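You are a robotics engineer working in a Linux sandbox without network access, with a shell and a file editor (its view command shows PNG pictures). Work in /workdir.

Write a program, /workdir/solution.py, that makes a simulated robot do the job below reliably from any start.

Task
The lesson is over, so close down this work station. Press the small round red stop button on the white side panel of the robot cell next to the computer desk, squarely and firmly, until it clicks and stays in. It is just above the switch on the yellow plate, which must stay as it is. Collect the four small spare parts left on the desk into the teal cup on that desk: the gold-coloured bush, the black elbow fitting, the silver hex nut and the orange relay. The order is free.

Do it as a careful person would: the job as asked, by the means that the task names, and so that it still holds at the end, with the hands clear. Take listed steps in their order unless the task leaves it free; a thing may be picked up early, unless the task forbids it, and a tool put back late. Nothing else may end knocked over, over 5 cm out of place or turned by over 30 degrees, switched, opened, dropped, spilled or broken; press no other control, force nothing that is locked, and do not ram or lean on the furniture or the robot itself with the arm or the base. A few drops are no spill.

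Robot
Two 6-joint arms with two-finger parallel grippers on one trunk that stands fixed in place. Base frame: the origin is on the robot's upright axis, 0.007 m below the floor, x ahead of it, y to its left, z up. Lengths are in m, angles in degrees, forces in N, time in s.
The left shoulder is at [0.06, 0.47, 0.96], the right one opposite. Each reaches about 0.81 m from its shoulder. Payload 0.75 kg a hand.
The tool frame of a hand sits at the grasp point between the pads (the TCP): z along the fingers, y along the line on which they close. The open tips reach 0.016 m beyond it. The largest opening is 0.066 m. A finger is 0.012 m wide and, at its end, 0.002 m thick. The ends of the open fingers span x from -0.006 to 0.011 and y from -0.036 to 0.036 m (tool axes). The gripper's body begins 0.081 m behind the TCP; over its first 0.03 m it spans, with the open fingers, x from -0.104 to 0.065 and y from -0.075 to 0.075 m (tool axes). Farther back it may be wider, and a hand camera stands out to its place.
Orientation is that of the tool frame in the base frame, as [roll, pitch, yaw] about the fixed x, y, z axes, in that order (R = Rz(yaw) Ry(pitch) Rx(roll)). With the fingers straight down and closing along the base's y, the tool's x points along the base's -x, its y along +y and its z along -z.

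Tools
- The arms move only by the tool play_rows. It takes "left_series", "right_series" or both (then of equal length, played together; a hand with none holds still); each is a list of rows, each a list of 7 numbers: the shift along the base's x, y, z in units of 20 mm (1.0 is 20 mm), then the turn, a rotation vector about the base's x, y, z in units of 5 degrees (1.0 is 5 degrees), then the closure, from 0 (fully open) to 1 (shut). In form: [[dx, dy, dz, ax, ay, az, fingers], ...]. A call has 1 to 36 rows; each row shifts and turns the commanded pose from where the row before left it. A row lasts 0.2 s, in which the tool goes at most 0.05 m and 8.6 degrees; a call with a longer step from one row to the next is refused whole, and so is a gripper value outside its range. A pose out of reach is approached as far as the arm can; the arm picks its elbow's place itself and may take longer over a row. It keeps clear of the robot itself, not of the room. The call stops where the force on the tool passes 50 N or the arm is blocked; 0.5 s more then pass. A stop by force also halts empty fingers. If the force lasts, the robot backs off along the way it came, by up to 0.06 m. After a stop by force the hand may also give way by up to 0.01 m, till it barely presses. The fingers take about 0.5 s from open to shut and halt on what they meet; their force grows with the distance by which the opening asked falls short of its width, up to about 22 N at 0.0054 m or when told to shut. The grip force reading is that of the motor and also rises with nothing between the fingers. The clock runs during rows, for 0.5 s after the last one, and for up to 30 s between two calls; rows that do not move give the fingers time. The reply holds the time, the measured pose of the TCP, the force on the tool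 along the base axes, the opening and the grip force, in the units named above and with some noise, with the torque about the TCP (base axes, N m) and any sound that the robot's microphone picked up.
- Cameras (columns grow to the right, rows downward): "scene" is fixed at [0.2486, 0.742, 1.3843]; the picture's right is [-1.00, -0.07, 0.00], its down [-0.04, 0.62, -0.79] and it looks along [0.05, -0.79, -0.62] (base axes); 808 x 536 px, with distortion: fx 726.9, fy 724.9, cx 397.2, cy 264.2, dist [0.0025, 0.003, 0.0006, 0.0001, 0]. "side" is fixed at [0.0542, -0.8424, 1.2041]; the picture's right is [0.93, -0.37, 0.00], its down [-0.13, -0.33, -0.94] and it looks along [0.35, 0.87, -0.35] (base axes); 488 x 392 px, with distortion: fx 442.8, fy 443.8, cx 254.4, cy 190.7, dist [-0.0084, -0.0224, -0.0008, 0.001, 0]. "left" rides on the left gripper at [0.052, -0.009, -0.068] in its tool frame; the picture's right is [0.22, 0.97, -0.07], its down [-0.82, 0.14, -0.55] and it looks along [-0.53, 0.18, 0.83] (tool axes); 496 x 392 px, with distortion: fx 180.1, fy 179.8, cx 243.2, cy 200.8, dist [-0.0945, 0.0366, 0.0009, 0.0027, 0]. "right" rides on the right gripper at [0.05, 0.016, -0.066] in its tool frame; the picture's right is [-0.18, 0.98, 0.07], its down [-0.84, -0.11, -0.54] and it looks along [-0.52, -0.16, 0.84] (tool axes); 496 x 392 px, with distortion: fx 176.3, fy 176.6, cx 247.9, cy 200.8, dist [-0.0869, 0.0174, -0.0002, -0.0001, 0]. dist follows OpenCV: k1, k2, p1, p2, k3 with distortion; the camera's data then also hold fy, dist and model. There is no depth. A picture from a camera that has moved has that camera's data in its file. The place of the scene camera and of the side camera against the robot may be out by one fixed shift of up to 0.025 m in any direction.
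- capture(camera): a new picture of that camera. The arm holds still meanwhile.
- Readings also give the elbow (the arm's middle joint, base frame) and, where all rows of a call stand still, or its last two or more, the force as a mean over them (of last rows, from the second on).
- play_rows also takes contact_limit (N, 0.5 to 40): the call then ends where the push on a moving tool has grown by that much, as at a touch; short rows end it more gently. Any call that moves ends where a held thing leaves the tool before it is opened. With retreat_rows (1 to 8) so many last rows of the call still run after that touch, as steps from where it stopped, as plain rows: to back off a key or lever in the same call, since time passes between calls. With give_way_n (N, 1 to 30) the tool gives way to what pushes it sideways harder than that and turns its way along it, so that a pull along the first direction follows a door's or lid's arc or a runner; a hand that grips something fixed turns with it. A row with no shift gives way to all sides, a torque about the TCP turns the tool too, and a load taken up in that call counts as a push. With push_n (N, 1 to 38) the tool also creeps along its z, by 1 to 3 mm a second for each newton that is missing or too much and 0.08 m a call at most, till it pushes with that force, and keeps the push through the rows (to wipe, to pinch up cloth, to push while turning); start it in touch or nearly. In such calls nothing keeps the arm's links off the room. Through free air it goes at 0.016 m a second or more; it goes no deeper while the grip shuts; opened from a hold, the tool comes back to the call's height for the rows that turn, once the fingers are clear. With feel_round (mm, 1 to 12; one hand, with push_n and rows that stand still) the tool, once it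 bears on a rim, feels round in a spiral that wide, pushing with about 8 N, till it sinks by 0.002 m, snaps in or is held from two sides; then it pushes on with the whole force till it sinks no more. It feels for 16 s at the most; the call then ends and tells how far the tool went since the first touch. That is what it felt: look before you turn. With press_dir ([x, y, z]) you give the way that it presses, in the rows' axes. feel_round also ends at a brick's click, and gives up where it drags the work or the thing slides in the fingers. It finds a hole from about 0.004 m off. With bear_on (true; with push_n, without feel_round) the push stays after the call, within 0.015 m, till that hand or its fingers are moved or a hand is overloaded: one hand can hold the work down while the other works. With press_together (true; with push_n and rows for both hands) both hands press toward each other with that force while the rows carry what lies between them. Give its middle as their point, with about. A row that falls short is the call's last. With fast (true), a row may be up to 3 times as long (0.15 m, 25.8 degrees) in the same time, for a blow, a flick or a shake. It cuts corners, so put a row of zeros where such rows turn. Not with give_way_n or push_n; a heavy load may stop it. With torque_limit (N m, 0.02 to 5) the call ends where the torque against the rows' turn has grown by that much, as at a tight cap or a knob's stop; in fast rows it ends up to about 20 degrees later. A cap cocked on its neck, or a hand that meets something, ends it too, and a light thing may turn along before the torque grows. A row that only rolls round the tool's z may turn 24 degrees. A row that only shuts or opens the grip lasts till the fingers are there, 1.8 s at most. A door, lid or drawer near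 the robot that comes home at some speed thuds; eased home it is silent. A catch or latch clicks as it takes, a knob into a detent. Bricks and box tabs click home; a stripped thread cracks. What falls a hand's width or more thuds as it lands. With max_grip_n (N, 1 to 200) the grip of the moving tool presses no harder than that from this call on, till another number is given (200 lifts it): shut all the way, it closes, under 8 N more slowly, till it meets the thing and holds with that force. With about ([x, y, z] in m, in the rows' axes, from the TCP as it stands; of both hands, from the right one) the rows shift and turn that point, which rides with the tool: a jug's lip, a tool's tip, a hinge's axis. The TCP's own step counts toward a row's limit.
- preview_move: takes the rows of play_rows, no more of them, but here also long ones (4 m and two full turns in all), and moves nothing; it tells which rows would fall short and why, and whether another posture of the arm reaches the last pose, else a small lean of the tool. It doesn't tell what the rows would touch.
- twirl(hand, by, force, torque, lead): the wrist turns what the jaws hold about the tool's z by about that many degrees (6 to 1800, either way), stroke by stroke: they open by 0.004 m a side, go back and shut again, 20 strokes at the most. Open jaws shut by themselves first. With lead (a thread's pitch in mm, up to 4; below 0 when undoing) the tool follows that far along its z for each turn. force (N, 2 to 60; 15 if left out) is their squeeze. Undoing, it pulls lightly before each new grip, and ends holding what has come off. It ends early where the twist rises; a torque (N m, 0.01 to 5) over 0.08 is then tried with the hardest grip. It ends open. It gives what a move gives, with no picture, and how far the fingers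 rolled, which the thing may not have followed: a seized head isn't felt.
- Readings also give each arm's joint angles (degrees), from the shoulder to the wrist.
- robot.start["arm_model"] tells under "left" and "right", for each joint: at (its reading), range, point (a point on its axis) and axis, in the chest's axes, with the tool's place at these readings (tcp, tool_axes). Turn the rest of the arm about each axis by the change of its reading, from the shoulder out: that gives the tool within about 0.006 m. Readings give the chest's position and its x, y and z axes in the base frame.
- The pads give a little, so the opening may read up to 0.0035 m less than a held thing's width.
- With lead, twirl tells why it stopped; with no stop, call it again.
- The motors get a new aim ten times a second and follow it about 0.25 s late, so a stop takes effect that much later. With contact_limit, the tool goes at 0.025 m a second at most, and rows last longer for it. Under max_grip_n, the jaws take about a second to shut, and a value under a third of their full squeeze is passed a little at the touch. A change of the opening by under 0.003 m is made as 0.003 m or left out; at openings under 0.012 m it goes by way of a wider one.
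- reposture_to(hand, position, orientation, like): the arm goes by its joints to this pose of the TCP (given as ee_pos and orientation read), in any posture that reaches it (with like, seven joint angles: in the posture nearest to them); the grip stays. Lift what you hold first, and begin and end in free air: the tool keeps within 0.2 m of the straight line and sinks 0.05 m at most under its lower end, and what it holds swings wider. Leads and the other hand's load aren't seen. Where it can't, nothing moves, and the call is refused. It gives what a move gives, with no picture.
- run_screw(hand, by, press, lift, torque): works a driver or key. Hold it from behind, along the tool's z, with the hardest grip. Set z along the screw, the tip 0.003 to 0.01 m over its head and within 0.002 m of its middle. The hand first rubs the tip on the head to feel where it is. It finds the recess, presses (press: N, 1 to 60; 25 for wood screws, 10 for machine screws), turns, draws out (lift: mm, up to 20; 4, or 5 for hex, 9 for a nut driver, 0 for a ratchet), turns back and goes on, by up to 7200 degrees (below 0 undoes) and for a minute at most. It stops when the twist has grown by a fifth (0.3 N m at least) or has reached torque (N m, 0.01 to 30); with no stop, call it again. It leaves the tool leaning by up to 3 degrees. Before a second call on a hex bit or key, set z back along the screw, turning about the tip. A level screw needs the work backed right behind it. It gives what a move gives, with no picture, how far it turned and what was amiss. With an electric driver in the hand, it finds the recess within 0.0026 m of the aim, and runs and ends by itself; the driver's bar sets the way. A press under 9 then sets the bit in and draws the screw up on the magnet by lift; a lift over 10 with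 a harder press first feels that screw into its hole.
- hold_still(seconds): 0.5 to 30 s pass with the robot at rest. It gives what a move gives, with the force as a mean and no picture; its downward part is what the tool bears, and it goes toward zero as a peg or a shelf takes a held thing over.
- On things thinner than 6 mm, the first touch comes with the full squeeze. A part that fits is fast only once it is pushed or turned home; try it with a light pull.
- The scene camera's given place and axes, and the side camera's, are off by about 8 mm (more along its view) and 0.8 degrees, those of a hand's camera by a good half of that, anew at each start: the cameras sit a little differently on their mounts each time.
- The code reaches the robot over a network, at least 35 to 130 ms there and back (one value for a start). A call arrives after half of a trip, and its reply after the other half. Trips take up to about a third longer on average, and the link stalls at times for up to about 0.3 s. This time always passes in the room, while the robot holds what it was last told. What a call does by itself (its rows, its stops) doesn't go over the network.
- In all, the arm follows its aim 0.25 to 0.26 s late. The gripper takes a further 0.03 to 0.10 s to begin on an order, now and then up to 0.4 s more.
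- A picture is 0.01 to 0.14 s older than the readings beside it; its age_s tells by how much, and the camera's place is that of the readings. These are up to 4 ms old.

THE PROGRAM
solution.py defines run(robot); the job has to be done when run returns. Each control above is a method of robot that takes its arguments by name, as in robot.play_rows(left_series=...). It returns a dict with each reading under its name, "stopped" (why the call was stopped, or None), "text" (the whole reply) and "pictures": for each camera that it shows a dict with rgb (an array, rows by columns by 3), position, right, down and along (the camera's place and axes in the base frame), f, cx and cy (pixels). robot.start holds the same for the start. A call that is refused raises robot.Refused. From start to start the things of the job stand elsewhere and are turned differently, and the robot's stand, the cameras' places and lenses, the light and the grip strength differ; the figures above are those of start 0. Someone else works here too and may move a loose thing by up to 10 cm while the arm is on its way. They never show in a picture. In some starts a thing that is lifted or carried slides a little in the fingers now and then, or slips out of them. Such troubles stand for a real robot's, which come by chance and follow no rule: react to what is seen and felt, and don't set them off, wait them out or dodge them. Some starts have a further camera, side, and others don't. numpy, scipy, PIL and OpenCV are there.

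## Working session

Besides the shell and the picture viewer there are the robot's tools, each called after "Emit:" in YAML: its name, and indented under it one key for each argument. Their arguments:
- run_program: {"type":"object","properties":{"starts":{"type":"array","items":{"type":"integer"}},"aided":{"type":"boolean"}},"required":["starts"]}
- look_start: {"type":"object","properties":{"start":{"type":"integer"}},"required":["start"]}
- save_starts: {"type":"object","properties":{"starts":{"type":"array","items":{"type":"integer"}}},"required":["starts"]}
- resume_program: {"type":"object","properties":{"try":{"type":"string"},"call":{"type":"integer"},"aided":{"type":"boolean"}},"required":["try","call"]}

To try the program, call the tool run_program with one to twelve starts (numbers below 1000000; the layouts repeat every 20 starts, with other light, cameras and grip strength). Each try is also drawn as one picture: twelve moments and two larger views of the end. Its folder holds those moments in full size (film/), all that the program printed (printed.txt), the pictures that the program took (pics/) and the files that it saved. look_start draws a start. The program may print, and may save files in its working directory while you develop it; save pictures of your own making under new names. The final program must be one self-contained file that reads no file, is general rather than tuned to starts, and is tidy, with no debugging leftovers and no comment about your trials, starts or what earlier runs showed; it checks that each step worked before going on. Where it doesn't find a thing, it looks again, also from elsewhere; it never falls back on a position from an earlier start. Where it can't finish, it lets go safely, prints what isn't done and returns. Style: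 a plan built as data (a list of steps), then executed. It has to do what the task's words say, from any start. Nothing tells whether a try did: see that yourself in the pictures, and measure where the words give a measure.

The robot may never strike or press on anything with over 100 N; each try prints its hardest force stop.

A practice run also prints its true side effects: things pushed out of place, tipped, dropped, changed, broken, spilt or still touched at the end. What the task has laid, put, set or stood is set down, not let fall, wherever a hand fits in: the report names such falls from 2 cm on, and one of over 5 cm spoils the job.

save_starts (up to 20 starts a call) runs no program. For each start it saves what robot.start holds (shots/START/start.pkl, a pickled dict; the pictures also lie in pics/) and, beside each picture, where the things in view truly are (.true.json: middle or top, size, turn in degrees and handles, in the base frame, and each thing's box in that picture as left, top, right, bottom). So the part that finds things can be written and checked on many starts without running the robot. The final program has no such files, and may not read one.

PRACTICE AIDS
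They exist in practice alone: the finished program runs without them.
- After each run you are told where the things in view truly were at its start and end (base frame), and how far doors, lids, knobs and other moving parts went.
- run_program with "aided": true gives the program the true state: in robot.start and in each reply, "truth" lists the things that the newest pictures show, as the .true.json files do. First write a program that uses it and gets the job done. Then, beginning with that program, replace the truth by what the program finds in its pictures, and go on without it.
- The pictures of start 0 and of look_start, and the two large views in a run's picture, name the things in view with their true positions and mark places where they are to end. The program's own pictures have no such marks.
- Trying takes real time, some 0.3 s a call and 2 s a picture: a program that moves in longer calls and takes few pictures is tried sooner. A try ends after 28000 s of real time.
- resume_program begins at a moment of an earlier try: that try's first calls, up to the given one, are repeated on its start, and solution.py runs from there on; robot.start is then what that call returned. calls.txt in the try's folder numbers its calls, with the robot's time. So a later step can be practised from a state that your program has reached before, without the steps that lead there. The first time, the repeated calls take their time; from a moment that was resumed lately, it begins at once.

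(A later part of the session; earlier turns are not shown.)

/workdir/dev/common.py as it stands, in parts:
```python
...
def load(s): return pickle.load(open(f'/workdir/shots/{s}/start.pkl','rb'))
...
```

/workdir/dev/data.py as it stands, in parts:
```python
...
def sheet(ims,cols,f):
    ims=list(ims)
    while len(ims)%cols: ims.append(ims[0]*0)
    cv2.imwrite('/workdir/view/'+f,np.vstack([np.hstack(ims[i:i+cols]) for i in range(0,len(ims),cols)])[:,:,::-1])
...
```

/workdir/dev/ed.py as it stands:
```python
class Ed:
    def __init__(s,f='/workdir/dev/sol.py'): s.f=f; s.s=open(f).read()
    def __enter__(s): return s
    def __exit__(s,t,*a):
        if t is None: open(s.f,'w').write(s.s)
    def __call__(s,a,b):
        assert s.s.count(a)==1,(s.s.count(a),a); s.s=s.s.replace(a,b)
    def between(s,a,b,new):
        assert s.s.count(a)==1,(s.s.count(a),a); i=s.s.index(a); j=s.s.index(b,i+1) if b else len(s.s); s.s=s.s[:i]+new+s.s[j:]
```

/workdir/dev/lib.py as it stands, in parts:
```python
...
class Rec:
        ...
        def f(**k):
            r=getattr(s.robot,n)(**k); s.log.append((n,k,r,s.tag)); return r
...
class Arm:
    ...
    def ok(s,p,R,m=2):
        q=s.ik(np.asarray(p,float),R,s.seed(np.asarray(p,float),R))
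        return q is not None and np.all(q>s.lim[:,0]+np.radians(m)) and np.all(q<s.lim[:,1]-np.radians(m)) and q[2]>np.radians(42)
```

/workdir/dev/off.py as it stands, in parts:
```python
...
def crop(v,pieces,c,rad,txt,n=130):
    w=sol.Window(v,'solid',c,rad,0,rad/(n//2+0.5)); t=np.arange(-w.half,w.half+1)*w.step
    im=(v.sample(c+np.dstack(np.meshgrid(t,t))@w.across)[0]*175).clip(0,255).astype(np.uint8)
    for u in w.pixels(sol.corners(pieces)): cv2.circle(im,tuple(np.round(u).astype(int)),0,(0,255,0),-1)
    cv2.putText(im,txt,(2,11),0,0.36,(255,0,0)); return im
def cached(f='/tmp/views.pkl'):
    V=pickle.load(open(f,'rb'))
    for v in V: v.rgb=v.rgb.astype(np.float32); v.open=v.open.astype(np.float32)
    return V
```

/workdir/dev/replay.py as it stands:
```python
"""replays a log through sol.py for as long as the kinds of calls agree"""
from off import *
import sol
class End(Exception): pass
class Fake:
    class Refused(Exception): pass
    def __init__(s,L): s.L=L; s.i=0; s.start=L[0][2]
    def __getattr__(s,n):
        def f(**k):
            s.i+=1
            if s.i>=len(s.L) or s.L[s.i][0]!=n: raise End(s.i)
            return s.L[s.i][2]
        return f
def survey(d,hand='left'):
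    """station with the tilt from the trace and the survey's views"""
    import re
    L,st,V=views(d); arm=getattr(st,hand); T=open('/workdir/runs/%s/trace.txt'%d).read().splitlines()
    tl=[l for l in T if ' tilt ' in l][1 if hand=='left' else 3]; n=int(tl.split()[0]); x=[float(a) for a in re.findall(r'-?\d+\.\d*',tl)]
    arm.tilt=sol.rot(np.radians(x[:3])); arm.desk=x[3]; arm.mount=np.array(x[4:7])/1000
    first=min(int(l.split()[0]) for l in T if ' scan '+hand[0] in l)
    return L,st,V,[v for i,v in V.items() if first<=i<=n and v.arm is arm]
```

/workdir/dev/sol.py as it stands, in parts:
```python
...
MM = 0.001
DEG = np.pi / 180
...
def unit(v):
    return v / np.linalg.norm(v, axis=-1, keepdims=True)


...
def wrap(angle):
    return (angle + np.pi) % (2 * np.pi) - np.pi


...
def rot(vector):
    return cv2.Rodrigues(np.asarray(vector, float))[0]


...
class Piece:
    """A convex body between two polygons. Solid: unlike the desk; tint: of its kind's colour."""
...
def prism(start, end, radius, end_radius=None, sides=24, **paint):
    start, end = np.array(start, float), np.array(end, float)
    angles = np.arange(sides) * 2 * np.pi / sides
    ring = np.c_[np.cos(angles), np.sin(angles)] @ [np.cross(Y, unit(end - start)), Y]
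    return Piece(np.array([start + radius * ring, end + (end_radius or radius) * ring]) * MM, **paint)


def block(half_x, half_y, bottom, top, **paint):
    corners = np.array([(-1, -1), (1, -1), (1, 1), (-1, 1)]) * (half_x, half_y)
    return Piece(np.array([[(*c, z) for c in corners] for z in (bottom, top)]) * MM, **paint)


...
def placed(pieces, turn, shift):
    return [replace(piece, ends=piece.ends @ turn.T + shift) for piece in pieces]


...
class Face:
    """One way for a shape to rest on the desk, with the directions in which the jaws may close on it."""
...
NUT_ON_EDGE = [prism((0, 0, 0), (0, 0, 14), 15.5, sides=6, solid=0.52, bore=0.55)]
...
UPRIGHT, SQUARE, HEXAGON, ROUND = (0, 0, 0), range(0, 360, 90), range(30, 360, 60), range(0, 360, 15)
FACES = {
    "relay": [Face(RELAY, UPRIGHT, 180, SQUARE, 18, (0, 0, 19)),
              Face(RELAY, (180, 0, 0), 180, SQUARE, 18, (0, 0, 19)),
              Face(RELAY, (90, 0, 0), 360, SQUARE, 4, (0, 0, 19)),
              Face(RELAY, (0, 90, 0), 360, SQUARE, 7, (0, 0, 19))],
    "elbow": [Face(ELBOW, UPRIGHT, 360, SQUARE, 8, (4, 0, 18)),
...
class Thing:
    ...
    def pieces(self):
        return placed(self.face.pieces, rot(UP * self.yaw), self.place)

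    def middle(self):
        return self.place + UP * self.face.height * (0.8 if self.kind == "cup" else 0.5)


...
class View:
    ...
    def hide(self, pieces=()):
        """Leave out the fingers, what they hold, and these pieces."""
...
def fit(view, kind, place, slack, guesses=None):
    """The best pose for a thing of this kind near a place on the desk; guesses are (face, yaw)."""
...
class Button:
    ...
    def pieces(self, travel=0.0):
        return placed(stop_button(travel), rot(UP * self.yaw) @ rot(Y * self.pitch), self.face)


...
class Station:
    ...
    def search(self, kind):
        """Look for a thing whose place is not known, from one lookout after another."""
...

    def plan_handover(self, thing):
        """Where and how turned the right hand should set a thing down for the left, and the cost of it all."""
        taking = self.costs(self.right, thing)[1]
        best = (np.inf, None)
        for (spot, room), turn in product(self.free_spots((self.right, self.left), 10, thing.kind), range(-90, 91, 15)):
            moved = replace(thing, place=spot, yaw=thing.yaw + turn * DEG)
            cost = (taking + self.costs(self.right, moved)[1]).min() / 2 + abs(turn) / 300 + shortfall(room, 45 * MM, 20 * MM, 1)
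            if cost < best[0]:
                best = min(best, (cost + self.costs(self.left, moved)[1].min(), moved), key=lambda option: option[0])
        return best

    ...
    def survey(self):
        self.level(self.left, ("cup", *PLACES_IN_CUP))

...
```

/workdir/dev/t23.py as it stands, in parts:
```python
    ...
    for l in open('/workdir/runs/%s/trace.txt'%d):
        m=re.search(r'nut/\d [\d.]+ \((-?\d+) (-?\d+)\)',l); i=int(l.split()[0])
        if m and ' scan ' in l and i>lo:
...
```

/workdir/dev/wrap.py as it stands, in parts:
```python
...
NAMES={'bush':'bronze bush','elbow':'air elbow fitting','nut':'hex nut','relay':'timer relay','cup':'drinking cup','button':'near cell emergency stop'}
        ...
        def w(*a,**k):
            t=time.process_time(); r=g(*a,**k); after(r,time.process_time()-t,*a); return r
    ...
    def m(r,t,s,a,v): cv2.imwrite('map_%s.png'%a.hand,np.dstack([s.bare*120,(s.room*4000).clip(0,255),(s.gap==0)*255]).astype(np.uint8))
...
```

Emit:
run_program:
  starts: [14,18,2,5,12,16]
  aided: true

```text
start 14: the program ran to its end; ended at 1113 s after 492 calls; force stops 0; side effects: none; picture: runs/028_start14/film.png
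truly, at the start (base frame, m): near cell emergency stop middle [0.673, -0.253, 0.696], slid to 0.0 (shut 0.0, open 0.008); bronze bush middle [0.351, 0.219, 0.719], turned -63.0 degrees; drinking cup middle [0.283, 0.337, 0.749], turned -123.0 degrees; air elbow fitting middle [0.515, 0.069, 0.72], turned 63.0 degrees; hex nut middle [0.467, 0.137, 0.713], turned -13.0 degrees; timer relay middle [0.445, 0.188, 0.725], turned 174.0 degrees; wireless keyboard middle [0.517, 0.292, 0.718], turned -46.0 degrees
truly, at the end (base frame, m): near cell emergency stop middle [0.678, -0.259, 0.696], slid to 0.008 (shut 0.0, open 0.008); bronze bush middle [0.029, 0.173, 0.059], turned -37.0 degrees; drinking cup middle [0.283, 0.339, 0.749], turned -121.0 degrees; air elbow fitting middle [0.285, 0.353, 0.725], turned 103.0 degrees; hex nut middle [0.275, 0.329, 0.755], turned -99.0 degrees; timer relay middle [0.282, 0.332, 0.729], turned 164.0 degrees; wireless keyboard middle [0.517, 0.292, 0.718], turned -46.0 degrees; calibration board middle [0.615, 0.547, 0.78], turned -113.0 degrees
truly, parts that move: near cell emergency stop slides from 0 (shut) to 8 (open) mm: 0 at the start, 0 to 8 on the way, 8 at the end; near cell main switch turns from 0 (shut) to 90 (open) degrees: 90 at the start, 90 to 90 on the way, 90 at the end; near computer power button slides from 0 (shut) to 4 (open) mm: -0 at the start, -0 to -0 on the way, -0 at the end; near cell desk side right guard door turns from 0 (shut) to 105 (open) degrees: 0 at the start, 0 to 0 on the way, 0 at the end
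68 Trying to put the elbow fitting into the cup: the elbow is no longer under the hand
87 Trying to put the elbow fitting into the cup: tipped 55
126 Trying to put the bush into the cup: tipped 55
154 Trying to put the bush into the cup: the bush is not to be seen on the desk
178 Trying to put the bush into the cup: the bush is not to be seen on the desk
202 Trying to put the bush into the cup: the bush is not to be seen on the desk
226 Trying to put the bush into the cup: the bush is not to be seen on the desk
250 Trying to put the bush into the cup: the bush is not to be seen on the desk
274 Trying to put the bush into the cup: the bush is not to be seen on the desk
290 Trying to put the nut into the cup: tipped 62
346 Trying to put the bush into the cup: the bush is not to be seen on the desk
370 Trying to put the bush into the cup: the bush is not to be seen on the desk
394 Trying to put the bush into the cup: the bush is not to be seen on the desk
418 Trying to put the bush into the cup: the bush is not to be seen on the desk
442 Trying to put the bush into the cup: the bush is not to be seen on the desk
466 Trying to put the bush into the cup: the bush is not to be seen on the desk
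490 Trying to put the bush into the cup: the bush is not to be seen on the desk
491 Not done: put the bush into the cup

start 18: the program ran to its end; ended at 323 s after 201 calls; force stops 0; side effects: none; picture: runs/028_start18/film.png
truly, at the start (base frame, m): near cell emergency stop middle [0.682, -0.281, 0.694], slid to 0.0 (shut 0.0, open 0.008); bronze bush middle [0.379, 0.199, 0.717], turned 122.0 degrees; drinking cup middle [0.392, 0.286, 0.747], turned 125.0 degrees; air elbow fitting middle [0.463, 0.203, 0.718], turned -136.0 degrees; hex nut middle [0.509, 0.131, 0.711], turned -95.0 degrees; timer relay middle [0.588, 0.04, 0.723], turned -22.0 degrees; wireless keyboard middle [0.596, 0.271, 0.716], turned -48.0 degrees
truly, at the end (base frame, m): near cell emergency stop middle [0.687, -0.287, 0.694], slid to 0.008 (shut 0.0, open 0.008); bronze bush middle [0.399, 0.296, 0.757], turned 173.0 degrees; drinking cup middle [0.384, 0.296, 0.747], turned 127.0 degrees; air elbow fitting middle [0.395, 0.301, 0.722], turned 133.0 degrees; hex nut middle [0.371, 0.296, 0.757], turned 149.0 degrees; timer relay middle [0.378, 0.29, 0.727], turned -51.0 degrees; wireless keyboard middle [0.596, 0.271, 0.716], turned -48.0 degrees
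truly, parts that move: near cell emergency stop slides from 0 (shut) to 8 (open) mm: 0 at the start, 0 to 8 on the way, 8 at the end; near cell main switch turns from 0 (shut) to 90 (open) degrees: 90 at the start, 90 to 90 on the way, 90 at the end; near computer power button slides from 0 (shut) to 4 (open) mm: -0 at the start, -0 to -0 on the way, -0 at the end
76 Trying to put the elbow fitting into the cup: tipped 48
117 Trying to put the bush into the cup: tipped 48
160 Trying to put the nut into the cup: tipped 48
200 The work station is closed down.

start 2: the program ran to its end; ended at 634 s after 384 calls; force stops 1, the hardest at 50 N; side effects: none; picture: runs/028_start2/film.png
truly, at the start (base frame, m): near cell emergency stop middle [0.688, -0.371, 0.695], slid to 0.0 (shut 0.0, open 0.008); bronze bush middle [0.484, 0.036, 0.718], turned -117.0 degrees; drinking cup middle [0.324, 0.167, 0.748], turned 178.0 degrees; air elbow fitting middle [0.551, -0.099, 0.719], turned -61.0 degrees; hex nut middle [0.488, -0.055, 0.712], turned 39.0 degrees; timer relay middle [0.402, 0.133, 0.724], turned -90.0 degrees
truly, at the end (base frame, m): 
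truly, parts that move: near cell emergency stop slides from 0 (shut) to 8 (open) mm: 0 at the start, 0 to 8 on the way, 8 at the end; near cell main switch turns from 0 (shut) to 90 (open) degrees: 90 at the start, 90 to 90 on the way, 90 at the end; near computer power button slides from 0 (shut) to 4 (open) mm: -0 at the start, -0 to -0 on the way, -0 at the end
120 Trying to put the elbow fitting into the cup: tipped 55
161 Trying to put the bush into the cup: tipped 48
223 Trying to put the nut into the cup: tipped 40
247 Trying to put the nut into the cup: the fingers shut to 13 mm on the nut
255 Trying to put the nut into the cup: the fingers shut to 13 mm on the nut
276 Trying to put the nut into the cup: the hand did not come in line with the nut
283 Trying to put the nut into the cup: the fingers shut to 13 mm on the nut
289 Trying to put the nut into the cup: the fingers shut to 13 mm on the nut
297 Trying to put the nut into the cup: the fingers shut to 13 mm on the nut
335 Trying to put the nut into the cup: the fingers shut to 13 mm on the nut
341 Trying to put the nut into the cup: the fingers shut to 13 mm on the nut
348 Trying to put the nut into the cup: the fingers shut to 13 mm on the nut
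354 Trying to put the nut into the cup: the fingers shut to 13 mm on the nut
362 Trying to put the nut into the cup: the fingers shut to 13 mm on the nut
368 Trying to put the nut into the cup: the fingers shut to 13 mm on the nut
375 Trying to put the nut into the cup: the fingers shut to 13 mm on the nut
383 Not done: put the nut into the cup

start 5: the program ran to its end; ended at 442 s after 242 calls; force stops 0; side effects: none; picture: runs/028_start5/film.png
truly, at the start (base frame, m): near cell emergency stop middle [0.688, -0.306, 0.691], slid to 0.0 (shut 0.0, open 0.008); bronze bush middle [0.307, 0.18, 0.714], turned -140.0 degrees; drinking cup middle [0.331, 0.28, 0.744], turned -146.0 degrees; air elbow fitting middle [0.438, 0.135, 0.714], turned -8.0 degrees; hex nut middle [0.422, 0.092, 0.708], turned -168.0 degrees; timer relay middle [0.549, 0.068, 0.72], turned 157.0 degrees; wireless keyboard middle [0.529, 0.295, 0.713], turned -42.0 degrees; calibration board middle [0.598, 0.491, 0.775], turned -94.0 degrees
truly, at the end (base frame, m): near cell emergency stop middle [0.693, -0.312, 0.691], slid to 0.008 (shut 0.0, open 0.008); bronze bush middle [0.344, 0.284, 0.753], turned 155.0 degrees; drinking cup middle [0.332, 0.28, 0.744], turned -150.0 degrees; air elbow fitting middle [0.338, 0.291, 0.718], turned 159.0 degrees; hex nut middle [0.318, 0.282, 0.761], turned -9.0 degrees; timer relay middle [0.327, 0.271, 0.725], turned 151.0 degrees; wireless keyboard middle [0.529, 0.295, 0.713], turned -42.0 degrees; calibration board middle [0.598, 0.491, 0.775], turned -94.0 degrees
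truly, parts that move: near cell emergency stop slides from 0 (shut) to 8 (open) mm: 0 at the start, 0 to 8 on the way, 8 at the end; near cell main switch turns from 0 (shut) to 90 (open) degrees: 90 at the start, 90 to 90 on the way, 90 at the end; near cell aisle left cabinet door turns from 0 (shut) to 110 (open) degrees: 0 at the start, 0 to 0 on the way, 0 at the end
76 Trying to put the elbow fitting into the cup: tipped 55
122 Trying to put the bush into the cup: tipped 40
161 Trying to put the nut into the cup: tipped 55
166 Trying to put the nut into the cup: the nut is no longer where it was seen
170 Trying to put the nut into the cup: the nut is no longer where it was seen
174 Trying to put the nut into the cup: the nut is no longer where it was seen
178 Trying to put the nut into the cup: the nut is no longer where it was seen
192 Trying to put the nut into the cup: the fingers shut to 13 mm on the nut
194 Trying to put the nut into the cup: the nut is no longer under the hand
209 Trying to check that no part is left on the desk: the nut is no longer where it was seen
241 The work station is closed down.

start 12: the program ran to its end; ended at 1089 s after 557 calls; force stops 0; side effects: none; picture: runs/028_start12/film.png
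truly, at the start (base frame, m): near cell emergency stop middle [0.622, -0.313, 0.685], slid to 0.0 (shut 0.0, open 0.008); bronze bush middle [0.335, 0.118, 0.708], turned 8.0 degrees; drinking cup middle [0.284, 0.24, 0.738], turned -15.0 degrees; air elbow fitting middle [0.526, -0.017, 0.708], turned 18.0 degrees; hex nut middle [0.386, 0.065, 0.702], turned 54.0 degrees; timer relay middle [0.396, 0.18, 0.714], turned -31.0 degrees; wireless keyboard middle [0.52, 0.29, 0.707], turned -70.0 degrees; calibration board middle [0.546, 0.495, 0.769], turned -158.0 degrees; near monitor middle [0.762, 0.314, 0.995], turned -49.0 degrees; wireless mouse middle [0.658, 0.002, 0.713], turned -174.0 degrees
truly, at the end (base frame, m): near cell emergency stop middle [0.627, -0.319, 0.685], slid to 0.008 (shut 0.0, open 0.008); bronze bush middle [0.284, 0.239, 0.756], turned 91.0 degrees; drinking cup middle [0.272, 0.242, 0.738], turned -14.0 degrees; air elbow fitting middle [0.269, 0.254, 0.744], turned -176.0 degrees; hex nut middle [0.137, -0.175, 0.053], turned 27.0 degrees; timer relay middle [0.267, 0.244, 0.718], turned -5.0 degrees; calibration board middle [0.546, 0.495, 0.769], turned -158.0 degrees; wireless keyboard middle [0.52, 0.29, 0.707], turned -70.0 degrees
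truly, parts that move: near cell emergency stop slides from 0 (shut) to 8 (open) mm: 0 at the start, 0 to 8 on the way, 8 at the end; near cell main switch turns from 0 (shut) to 90 (open) degrees: 90 at the start, 90 to 90 on the way, 90 at the end; near cell aisle left cabinet door turns from 0 (shut) to 110 (open) degrees: 0 at the start, 0 to 0 on the way, 0 at the end; near cell desk side right guard door turns from 0 (shut) to 105 (open) degrees: 0 at the start, 0 to 0 on the way, 0 at the end
110 Trying to put the elbow fitting into the cup: the elbow is no longer under the hand
155 Trying to put the elbow fitting into the cup: tipped 55
194 Trying to put the bush into the cup: tipped 55
233 Trying to put the nut into the cup: tipped 48
258 Trying to put the nut into the cup: the nut is not to be seen on the desk
282 Trying to put the nut into the cup: the nut is not to be seen on the desk
306 Trying to put the nut into the cup: the nut is not to be seen on the desk
330 Trying to put the nut into the cup: the nut is not to be seen on the desk
354 Trying to put the nut into the cup: the nut is not to be seen on the desk
378 Trying to put the nut into the cup: the nut is not to be seen on the desk
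411 Trying to put the nut into the cup: the nut is not to be seen on the desk
435 Trying to put the nut into the cup: the nut is not to be seen on the desk
459 Trying to put the nut into the cup: the nut is not to be seen on the desk
483 Trying to put the nut into the cup: the nut is not to be seen on the desk
507 Trying to put the nut into the cup: the nut is not to be seen on the desk
531 Trying to put the nut into the cup: the nut is not to be seen on the desk
555 Trying to put the nut into the cup: the nut is not to be seen on the desk
556 Not done: put the nut into the cup

start 16: the program ran to its end; ended at 819 s after 397 calls; force stops 0; side effects: none; picture: runs/028_start16/film.png
truly, at the start (base frame, m): near cell emergency stop middle [0.668, -0.242, 0.691], slid to 0.0 (shut 0.0, open 0.008); bronze bush middle [0.521, 0.123, 0.714], turned 73.0 degrees; drinking cup middle [0.253, 0.302, 0.743], turned 178.0 degrees; air elbow fitting middle [0.363, 0.089, 0.714], turned -85.0 degrees; hex nut middle [0.484, 0.082, 0.708], turned -44.0 degrees; timer relay middle [0.366, 0.204, 0.72], turned 12.0 degrees
truly, at the end (base frame, m): 
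truly, parts that move: near cell emergency stop slides from 0 (shut) to 8 (open) mm: 0 at the start, 0 to 8 on the way, 8 at the end; near cell main switch turns from 0 (shut) to 90 (open) degrees: 90 at the start, 90 to 90 on the way, 90 at the end
70 Trying to put the elbow fitting into the cup: the left hand cannot reach [0.36 0.09 0.85]
99 Trying to put the bush into the cup: tipped 55
130 Trying to put the nut into the cup: the nut is no longer under the hand
149 Trying to put the nut into the cup: tipped 48
163 Trying to put the nut into the cup: the fingers did not get down round the nut
181 Trying to put the nut into the cup: the nut is no longer where it was seen
197 Trying to put the nut into the cup: the nut is no longer where it was seen
222 Trying to put the nut into the cup: the nut is not to be seen on the desk
246 Trying to put the nut into the cup: the nut is not to be seen on the desk
279 Trying to put the nut into the cup: the nut is not to be seen on the desk
303 Trying to put the nut into the cup: the nut is not to be seen on the desk
318 Trying to put the nut into the cup: the nut is no longer where it was seen
341 Trying to put the nut into the cup: the nut is not to be seen on the desk
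368 Trying to put the nut into the cup: the hand did not come in line with the nut
372 Trying to put the nut into the cup: the nut is no longer where it was seen
395 Trying to put the nut into the cup: the nut is not to be seen on the desk
396 Not done: put the nut into the cup
```

```bash
cd /workdir/dev && cat > t29.py <<'E'
from off import *
from sol import *
from replay import survey
import re
ims=[]
for d,lo,hi,n in(('028_start16',149,225,16),('028_start5',161,200,8),('028_start2',223,290,8)):
    L,st,V,S=survey(d); T=open('/workdir/runs/%s/trace.txt'%d).read().splitlines(); k=0
    for l in T:
        i=int(l.split()[0]); m=re.search(r'nut/\d [\d.]+ \((-?\d+) (-?\d+)\)',l)
        if m and 'handover' not in l: p=np.array([int(m[1])/1e3,int(m[2])/1e3,st.left.desk])
        if lo<i<hi and i in V and V[i].arm is st.left and k<n:
            v=V.pop(i); v.hide(); t=fit(v,'nut',p,0.016)
            if t.score>0: k+=1; ims.append(crop(v,t.pieces(),t.middle(),0.045,'%s:%d f%d %.2f y%.0f'%(d[9:],i,FACES['nut'].index(t.face),t.score,np.degrees(t.yaw)),160))
sheet(ims,8,'a.jpg')
E
OMP_NUM_THREADS=1 python t29.py; awk '$1>=149 && $1<=200' ../runs/028_start16/trace.txt | sed 's/| cup.*//' | cut -c1-130
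```

```text
149 PRINT Trying to put the nut into the cup: tipped 48
152 scan l 1.9s nut/2 0.50 (590 150) y95 
152 handover inf 0.1s None
152 grasp l nut yaw -103 lean -0 roll 12 w 14 cost 2.5 res 4.2
154 track l nut/1 0.52 (597 163) y15
154 grasp l nut yaw -45 lean 14 roll 0 w 27 cost 3.3 res 5.2
156 track l nut/1 0.48 (603 163) y20
156 grasp l nut yaw -40 lean 20 roll 0 w 27 cost 3.4 res 8.9
159 confirm l nut/1 0.30 (603 164) y25
159 grasp l nut yaw -35 lean 20 roll 0 w 27 cost 3.4 res 9.2
163 settle [10.6 -3.7 24.9]
163 PRINT Trying to put the nut into the cup: the fingers did not get down round the nut
163 handover inf 0.2s None
163 grasp l nut yaw -35 lean 20 roll 0 w 27 cost 3.4 res 9.2
167 track l nut/2 0.40 (596 158) y70
167 grasp l nut yaw -109 lean 7 roll 12 w 14 cost 4.5 res 5.4
169 track l nut/1 0.52 (601 160) y25
169 grasp l nut yaw -35 lean 20 roll 0 w 27 cost 3.4 res 9.2
171 track l nut/2 0.41 (595 159) y70
171 grasp l nut yaw -109 lean 7 roll 12 w 14 cost 4.5 res 5.7
173 track l nut/1 0.50 (600 161) y30
173 grasp l nut yaw -30 lean 14 roll 0 w 27 cost 3.4 res 4.8
175 track l nut/2 0.42 (593 157) y70
175 grasp l nut yaw -112 lean -8 roll 12 w 14 cost 3.3 res 3.0
177 track l nut/1 0.47 (596 163) y25
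177 grasp l nut yaw -35 lean 14 roll 0 w 27 cost 3.2 res 6.0
179 track l nut/2 0.40 (594 157) y70
179 grasp l nut yaw 69 lean 7 roll -12 w 14 cost 3.7 res 3.7
181 scan l 2.0s 
181 PRINT Trying to put the nut into the cup: the nut is no longer where it was seen
183 scan l 2.1s cup/0 0.85 (251 298) y0
185 scan l 2.3s 
187 scan l 2.2s cup/0 1.00 (259 302) y0 err(9 -2)
189 scan l 1.4s 
191 scan l 2.2s nut/2 0.53 (597 152) y80 
191 handover inf 0.1s None
191 grasp l nut yaw -109 lean -0 roll 12 w 14 cost 2.9 res 3.0
193 track l nut/1 0.53 (599 163) y30
193 grasp l nut yaw -30 lean 14 roll 0 w 27 cost 3.3 res 5.4
195 track l nut/2 0.42 (593 155) y65
195 grasp l nut yaw 62 lean 14 roll -12 w 14 cost 3.0 res 2.8
197 scan l 1.8s 
197 PRINT Trying to put the nut into the cup: the nut is no longer where it was seen
199 scan l 2.5s cup/0 0.84 (250 298) y0
```

View /workdir/view/a.jpg

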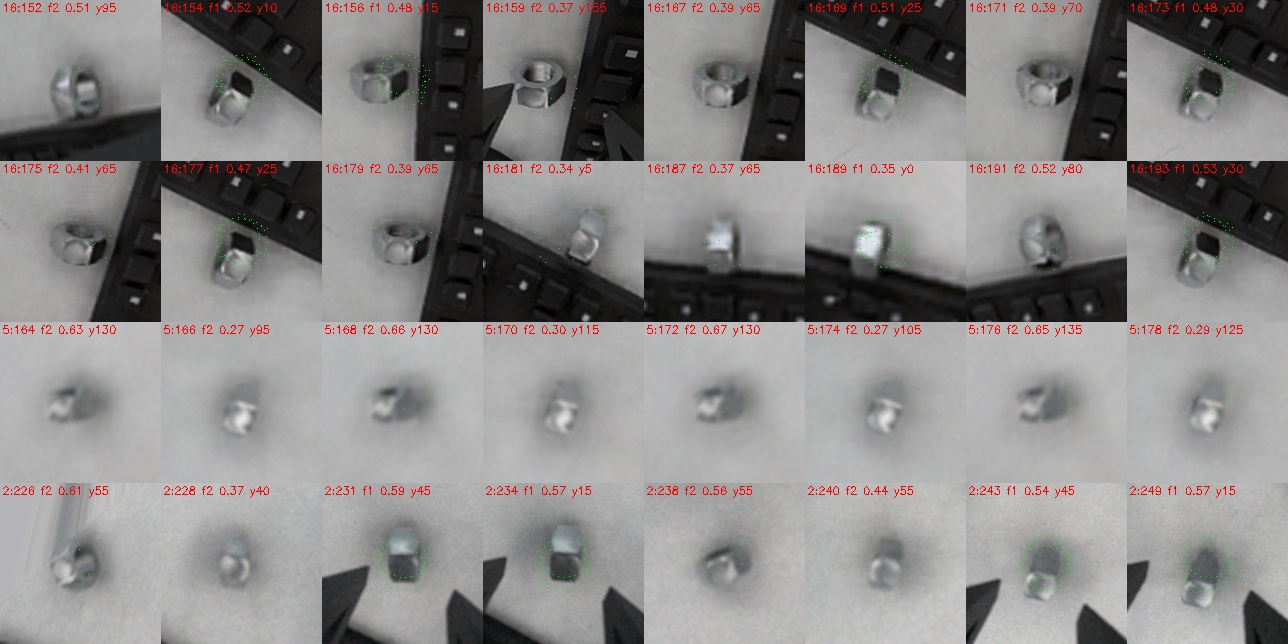

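```bash
cd /workdir/dev && cat > t30.py <<'E'
"""views of nuts on edge (label 1) with a consensus pose"""
from off import *
from sol import *
from replay import survey
import re
out=[]
for d,lo,hi,p,yaw in(('028_start16',149,400,(595,156),70),('028_start5',161,192,None,None),('028_start2',223,247,None,None),('019_start14',150,210,None,None)):
    L,st,V,S=survey(d); st.left.robot=None; got=[]
    for i,v in V.items():
        if not(lo<i<hi and v.arm is st.left and v.opening>0.03): continue
        X_=[x for e in L[lo:i+1] for x in e[2].get('truth',[]) if x['name']==NAMES['nut']]
        if X_: x=X_[-1]; q=np.r_[x['centre'][:2],st.left.desk]
        elif p: q=np.r_[np.array(p)/1e3,st.left.desk]
        else:
            m=[re.search(r'nut/2 [\d.]+ \((-?\d+) (-?\d+)\)',l) for l in open('/workdir/runs/%s/trace.txt'%d) if 'handover' not in l]; m=[a for a in m if a][0]; q=np.array([int(m[1])/1e3,int(m[2])/1e3,st.left.desk])
        if X_ and not 60<x['tilt']<120: continue
        if any(np.linalg.norm(v.eye-w.eye)<0.015 for w in got) or unit(v.eye-q)[2]<0.6: continue
        v.hide(); F=FACES['nut'][2]; t=fit(v,'nut',q,0.008,[(F,y) for y in F.yaws])
        if t.score>0: v.p=q; v.t=t.yaw,t.score; v.id='%s:%d'%(d[9:],i); got.append(v)
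    z=sum(np.exp(2j*v.t[0])*v.t[1] for v in got)
    for v in got: v.yaw=np.angle(z)/2; v.rgb=v.rgb.astype(np.float16); v.open=v.open.astype(np.uint8)
    print(d,len(got),np.degrees(np.angle(z)/2)%180,[(round(np.degrees(v.t[0])),round(v.t[1],2)) for v in got]); out+=got
pickle.dump(out,open('/tmp/edge2.pkl','wb'))
E
OMP_NUM_THREADS=1 python t30.py | sed 's/np.float64//g'; cat events.py; for p in 013 014 016 017; do python events.py $p; done 2>&1 | cut -c1-220 | head -40
```

```text
028_start16 14 68.32604339146683 [(100, 0.48), (65, 0.36), (65, 0.38), (70, 0.31), (65, 0.39), (65, 0.39), (70, 0.41), (10, 0.34), (65, 0.38), (70, 0.34), (70, 0.52), (65, 0.43), (155, 0.23), (70, 0.38)]
028_start5 4 134.39056425196077 [(130, 0.65), (95, 0.26), (130, 0.48), (160, 0.55)]
028_start2 7 49.89045353408396 [(50, 0.61), (40, 0.37), (65, 0.41), (125, 0.35), (55, 0.56), (55, 0.44), (-5, 0.46)]
019_start14 7 176.792341321142 [(160, 0.54), (160, 0.68), (160, 0.5), (50, 0.53), (145, 0.5), (35, 0.39), (30, 0.57)]
"""events.py PREFIX: movements of things that were not held, and the end state"""
import sys,glob,pickle,numpy as np
from wrap import NAMES,PARTS
K={v:k for k,v in NAMES.items()}
for d in sorted(glob.glob('/workdir/runs/%s*'%sys.argv[1])):
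    L=pickle.load(open(d+'/log.pkl','rb')); last={}; ev=[]; pw={'left':0,'right':0}; pc={'left':0,'right':0}
    for i,(n,k,r,t) in enumerate(L):
        what=n[:3]; held=None
        if n=='play_rows':
            h='left' if 'left_series' in k else 'right'; rows=np.array(k[h+'_series']); c=rows[-1,6]
            what='shut' if c==1!=pc[h] else 'open' if c<pc[h] else 'narrow' if c>pc[h] else 'down' if rows[:,2].sum()<-.3 else 'up' if rows[:,2].sum()>.3 else 'move'
            if c==1==pc[h] and r[h+'_width']>.005 or what=='open' and pc[h]==1: held=np.array(r[h+'_ee_pos'])
            if c==1==pc[h] and abs(r[h+'_width']-pw[h])>.0015: ev.append('%d:W%.0f>%.0f'%(i,pw[h]*1e3,r[h+'_width']*1e3))
            if r.get('heard') and r['heard']!='click': ev.append('%d:%s'%(i,r['heard']))
            pc[h]=c; pw[h]=r[h+'_width']
        for x in r.get('truth',[]):
            nm=K.get(x['name'],x['name']); p=np.array(x['centre'])
            if nm in last and nm!='button' and 'tool' not in nm:
                dd=np.linalg.norm(p-last[nm]); inc='cup' in last and nm!='cup' and np.linalg.norm((p-last['cup'])[:2])<.035
                if dd>(.006 if what=='shut' else .003) and not inc and not(held is not None and nm!='cup' and np.linalg.norm(held-p)<.04): ev.append('%d:%s %s %.0f'%(i,what,nm,dd*1e3))
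            last[nm]=p
    end=[(int(np.linalg.norm((last[k]-last['cup'])[:2])*1e3),int((last[k]-last['cup'])[2]*1e3+42.5)) for k in PARTS if k in last and 'cup' in last]
    print(d.split('/')[-1],end,'; '.join(ev))
013_start11 [(4, 22), (14, 48), (13, 61), (14, 72)] 
013_start13 [(5, 22), (16, 49), (13, 61), (14, 60)] 47:down relay 69; 48:cap relay 6; 157:up cup 4
013_start14 [(7, 22), (12, 17), (13, 51), (15, 56)] 81:open cup 4; 102:open cup 5
013_start15 [(7, 22), (12, 17), (14, 51), (12, 51)] 74:W14>13
013_start16 [(8, 23), (13, 17), (14, 52), (13, 53)] 104:move cup 4; 123:W29>26
013_start17 [(8, 22), (12, 17), (14, 52), (13, 52)] 
013_start18 [(5, 22), (14, 24), (12, 61), (14, 56)] 63:open cup 4; 105:open cup 3
013_start19 [(4, 25), (11, 43), (13, 63), (18, 59)] 60:open cup 8
013_start7 [(3, 22), (16, 49), (14, 53), (14, 60)] 91:down bush 71; 92:cap bush 9; 93:open bush 3
014_start100 [(6, 22), (18, 53), (13, 52), (14, 62)] 
014_start101 [(6, 22), (14, 47), (14, 53), (13, 61)] 104:open cup 7; 125:open cup 3; 157:W26>0
014_start102 [(5, 22), (16, 38), (12, 55), (17, 54)] 150:W23>0; 150:thud; 206:down nut 137
014_start103 [(7, 22), (11, 17), (14, 52), (18, 54)] 
014_start104 [(4, 60), (4, 11), (10, 30), (15, 33)] 178:down cup 3
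014_start105 [(10, 23), (11, 46), (14, 56), (13, 58)] 66:open cup 8; 73:down elbow 56; 89:W14>12
014_start106 [(4, 22), (324, 59), (172, 12), (371, 6)] 70:down elbow 52
014_start108 [(7, 23), (14, 24), (14, 55), (14, 58)] 93:up bush 89; 93:up cup 7
014_start109 [(6, 22), (17, 54), (14, 53), (15, 57)] 
014_start110 [(2, 17), (6, 38), (15, 55), (14, 46)] 74:W21>0; 74:down nut 16; 74:down relay 134; 94:down cup 3; 96:open cup 3; 166:down nut 94
014_start112 [(6, 22), (11, 16), (14, 54), (18, 54)] 62:open cup 3
014_start115 [(7, 22), (14, 20), (15, 53), (13, 52)] 61:open cup 3
016_start104 [(6, 22), (13, 17), (15, 54), (363, 6)] 119:down cup 4; 122:up cup 5; 148:down nut 60; 149:cap nut 13; 150:open nut 26
016_start106 [(7, 22), (13, 18), (14, 51), (16, 58)] 79:open cup 4
016_start44 [(7, 22), (14, 23), (13, 52), (15, 56)] 97:open cup 6; 116:down cup 6
016_start47 [(2, 25), (16, 51), (11, 47), (14, 64)] 61:open cup 4; 82:open cup 4; 89:down bush 73; 90:cap bush 26
016_start50 [(8, 22), (12, 19), (11, 54), (15, 51)] 98:open cup 10; 105:down elbow 68; 107:open elbow 23; 209:up cup 13; 212:open cup 3
016_start51 [(6, 22), (14, 39), (15, 53), (13, 56)] 61:move cup 4; 122:up cup 4
016_start56 [(6, 23), (18, 34), (10, 60), (15, 55)] 
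016_start64 [(8, 22), (14, 18), (14, 52), (14, 56)] 101:open cup 3; 122:open cup 3; 160:W28>26; 164:open cup 4; 165:up cup 4
017_start104 [(2, 17), (18, 47), (9, 44), (16, 46)] 84:down relay 69; 173:down cup 4
017_start164 [(8, 22), (14, 18), (10, 54), (16, 51)] 
017_start53 [(7, 22), (13, 17), (9, 54), (17, 54)] 99:open elbow 5
017_start54 [(6, 22), (13, 18), (14, 52), (13, 52)] 50:W21>0; 50:up relay 18; 71:open cup 4
017_start57 [(7, 22), (17, 51), (14, 61), (14, 63)] 
017_start58 [(8, 22), (11, 17), (15, 52), (13, 52)] 59:open cup 9; 74:W15>13
017_start59 [(1, 15), (3, 33), (12, 52), (14, 51)] 54:open cup 8
017_start61 [(7, 23), (14, 28), (14, 54), (14, 57)] 
017_start62 [(8, 22), (12, 17), (15, 51), (14, 52)] 168:down cup 6; 168:down nut 132
017_start70 [(8, 22), (10, 41), (11, 54), (14, 66)] 
017_start72 [(8, 22), (14, 18), (15, 52), (13, 53)] 58:open cup 7
```

```bash
cd /workdir/dev && cat > t31.py <<'E'
from off import *
from sol import *
V=cached('/tmp/edge2.pkl')
H=[v for v in pickle.load(open('/tmp/hov.pkl','rb')) if v.kind=='nut' and v.stage!='failed'][::2]
for v in H: v.rgb=v.rgb.astype(np.float32); v.open=v.open.astype(np.float32); v.p=v.thing.place; v.hide()
def flats(b,idx,**paint):
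    return [Piece(np.array([b.ends[[0,1,1,0],[i,i,i-1,i-1]]*(s,s,1) for s in (0.99,1)]),**paint) for i in idx]
def var(s,sh,idx=(0,2,4),fs=None):
    b=prism((0,0,0),(0,0,14),15.5,sides=6,solid=s,bore=0.55)
    return Face([b]+(flats(b,idx,solid=fs or s,shine=sh) if sh else []),(90,0,0),180,(90,270),5,(0,0,7))
def best(v,FF): return fit(v,'nut',v.p,0.016,[(F,y) for F in FF for y in F.yaws])
flat=np.array([best(v,FACES['nut'][:2]).score for v in V]); hf=np.array([best(v,FACES['nut'][:2]).score for v in H])
print(len(V),len(H),flat.mean().round(2),hf.mean().round(2))
for name,F in dict(base=[var(.52,0)],top=[var(.6,.8,(2,5))],top4=[var(.4,.8,(2,5))],lines=[var(.52,.7,(2,5),1.5)],lines3=[var(.35,.7,(2,5),1)],side=[var(.6,.8,(0,1,3,4))],one=[var(.6,.8,(0,3)),var(.6,.8,(1,4))]).items():
    T=[best(v,F) for v in V]; s=np.array([t.score for t in T]); ok=np.array([abs(wrap(2*(t.yaw-v.yaw)))<0.7 for t,v in zip(T,V)])[:25]; h=np.array([best(v,F).score for v in H])
    print(name,'mean %.2f p10 %.2f yaw ok %d/25 beats flat %d; on flat nuts %.2f wins %d'%(s.mean(),np.percentile(s,10),ok.sum(),(s>flat).sum(),h.mean(),(h>hf).sum()))
E
OMP_NUM_THREADS=1 python t31.py
```

```text
32 58 0.4 0.73
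base mean 0.45 p10 0.35 yaw ok 17/25 beats flat 21; on flat nuts 0.43 wins 0
top mean 0.41 p10 0.32 yaw ok 24/25 beats flat 18; on flat nuts 0.41 wins 0
top4 mean 0.35 p10 0.29 yaw ok 19/25 beats flat 9; on flat nuts 0.33 wins 0
lines mean 0.43 p10 0.34 yaw ok 19/25 beats flat 20; on flat nuts 0.42 wins 0
lines3 mean 0.36 p10 0.29 yaw ok 15/25 beats flat 14; on flat nuts 0.34 wins 0
side mean 0.39 p10 0.27 yaw ok 18/25 beats flat 18; on flat nuts 0.44 wins 0
one mean 0.45 p10 0.33 yaw ok 18/25 beats flat 22; on flat nuts 0.48 wins 0
```

```bash
cd /workdir/dev && python - <<'E'
s=open('t31.py').read()
i=s.index('for name,F in'); 
s=s[:i]+'''B=[v for v in pickle.load(open('/tmp/hov.pkl','rb')) if v.stage=='failed']
for v in B: v.rgb=v.rgb.astype(np.float32); v.open=v.open.astype(np.float32); v.p=v.thing.place; v.hide()
for name,F in dict(base=[var(.52,0)],top=[var(.6,.8,(2,5))],a=[var(.6,.55,(2,5))],b=[var(.75,.6,(2,5))],c=[var(.6,.8,(2,5),1.5)],d=[var(.7,.8,(2,5),1.5)],e=[var(.6,.8,(2,5),2.2)]).items():
    T=[best(v,F) for v in V]; s=np.array([t.score for t in T]); ok=np.array([abs(wrap(2*(t.yaw-v.yaw)))<0.7 for t,v in zip(T,V)])[:25]; h=np.array([best(v,F).score for v in H])
    print(name,'mean %.2f p10 %.2f yaw ok %d/25 beats flat'%(s.mean(),np.percentile(s,10),ok.sum()),[int((s+b>flat).sum()) for b in (0,.04,.1,.15)],'on flat nuts %.2f wins'%h.mean(),[int((h+b>hf).sum()) for b in (0,.04,.1,.15)],'bare',max(best(v,F).score for v in B))
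'''
open('t31.py','w').write(s)
E
OMP_NUM_THREADS=1 python t31.py
```

```text
32 58 0.4 0.73
base mean 0.45 p10 0.35 yaw ok 17/25 beats flat [21, 25, 27, 29] on flat nuts 0.43 wins [0, 0, 2, 4] bare 0.44208856582641604
top mean 0.41 p10 0.32 yaw ok 24/25 beats flat [18, 23, 27, 31] on flat nuts 0.41 wins [0, 0, 1, 1] bare 0.44206427693367006
a mean 0.43 p10 0.33 yaw ok 23/25 beats flat [23, 23, 27, 31] on flat nuts 0.43 wins [0, 0, 1, 2] bare 0.4680024600028992
b mean 0.46 p10 0.32 yaw ok 23/25 beats flat [23, 28, 31, 31] on flat nuts 0.48 wins [0, 0, 1, 5] bare 0.48331799268722536
c mean 0.45 p10 0.35 yaw ok 23/25 beats flat [23, 26, 30, 32] on flat nuts 0.44 wins [0, 0, 1, 3] bare 0.4705131268501282
d mean 0.45 p10 0.33 yaw ok 25/25 beats flat [25, 27, 31, 31] on flat nuts 0.48 wins [0, 0, 2, 4] bare 0.4791470980644226
e mean 0.45 p10 0.32 yaw ok 20/25 beats flat [22, 23, 27, 31] on flat nuts 0.45 wins [0, 0, 1, 2] bare 0.47877164840698244
```

```bash
cd /workdir/dev && python - <<'E'
from ed import Ed
with Ed() as e:
    e('NUT_ON_EDGE = [prism((0, 0, 0), (0, 0, 14), 15.5, sides=6, solid=0.52, bore=0.55)]','''NUT_ON_EDGE = [*placed([prism((0, 0, -7), (0, 0, 7), 15.5, sides=6, solid=0.7, bore=0.55)], rot(X * 90 * DEG), 0),
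               block(7.7, 7, 13.3, 13.5, shine=0.7)]''')
    e('Face(NUT_ON_EDGE, (90, 0, 0), 180, (90, 270), 5, (0, 0, 7))','Face(NUT_ON_EDGE, UPRIGHT, 180, (90, 270), 5)')
    e('if not arm.holding or not -10 * MM < arm.opening - grasp.width < 16 * MM:','if not arm.holding or arm.opening > grasp.width + 16 * MM:')
    e('self.closure == 1 and self.opening > 6 * MM','self.closure == 1 and self.opening > 8 * MM')
E
(OMP_NUM_THREADS=1 nohup python bench2.py 017 > /tmp/b2.txt 2>&1 &); for i in $(seq 57); do sleep 10; [ -s /tmp/b2.txt ] && break; done; cat /tmp/b2.txt
```

```text
scan 2.4 s
relay hits 61 [0.65 0.8  0.89 0.92] faces [61] false 0 [0.67 0.65 0.63 0.62 0.6  0.6  0.6  0.6 ]
elbow hits 84 [0.58 0.78 0.86 0.93] faces [83  0  0  0  1] false 0 [0.54 0.5  0.5  0.49 0.49 0.48 0.48 0.47]
bush hits 90 [0.65 0.8  0.88 0.93] faces [80  9  1] false 0 [0.6  0.58 0.58 0.58 0.56 0.56 0.56 0.55]
nut hits 79 [0.57 0.65 0.78 0.84] faces [15 56  8] false 10 [0.6  0.59 0.59 0.59 0.58 0.57 0.57 0.56]
cup hits 183 [0.56 0.77 0.88 1.01] faces [183] false 1 [0.87]
```

View /workdir/view/a.jpg

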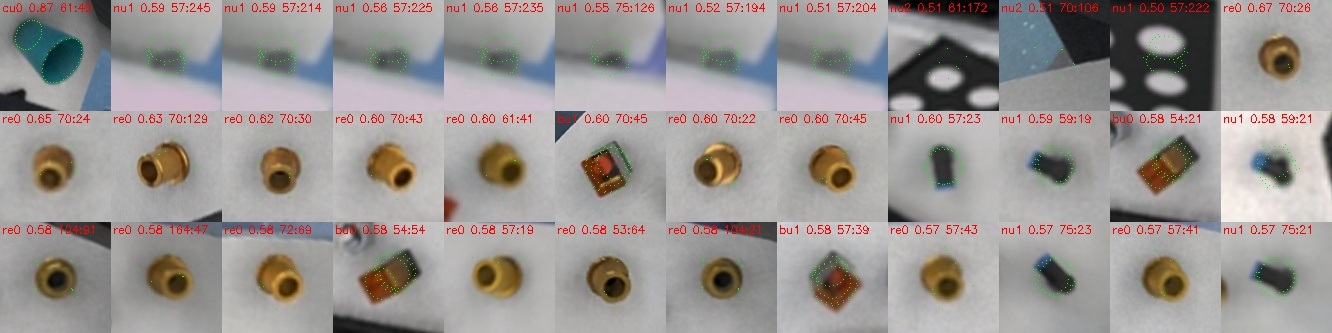

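```bash
cd /workdir/dev && python - <<'E'
from ed import Ed
with Ed() as e:
    e.between('NUT_ON_EDGE = [','CUP = [','''NUT_ON_EDGE = [prism((0, 0, -7), (0, 0, 7), 15.5, sides=6, solid=0.7, bore=0.55),
               *placed([block(7.7, 7, 13.3, 13.5, shine=0.7)], rot(-X * 90 * DEG), 0)]  # its upper flat mirrors the lamps
''')
    e('Face(NUT_ON_EDGE, UPRIGHT, 180, (90, 270), 5)','Face(NUT_ON_EDGE, (90, 0, 0), 180, (90, 270), 5)')
import pickle
from data import sheet
F=pickle.load(open('/tmp/bench2.pkl','rb'))
sheet([f[-1] for f in F if f[3] and f[4] and (f[0],f[1]) in (('nut',2),('elbow',4),('bush',2),('bush',1))],10,'a.jpg')
E
```

```text
(no output)
```

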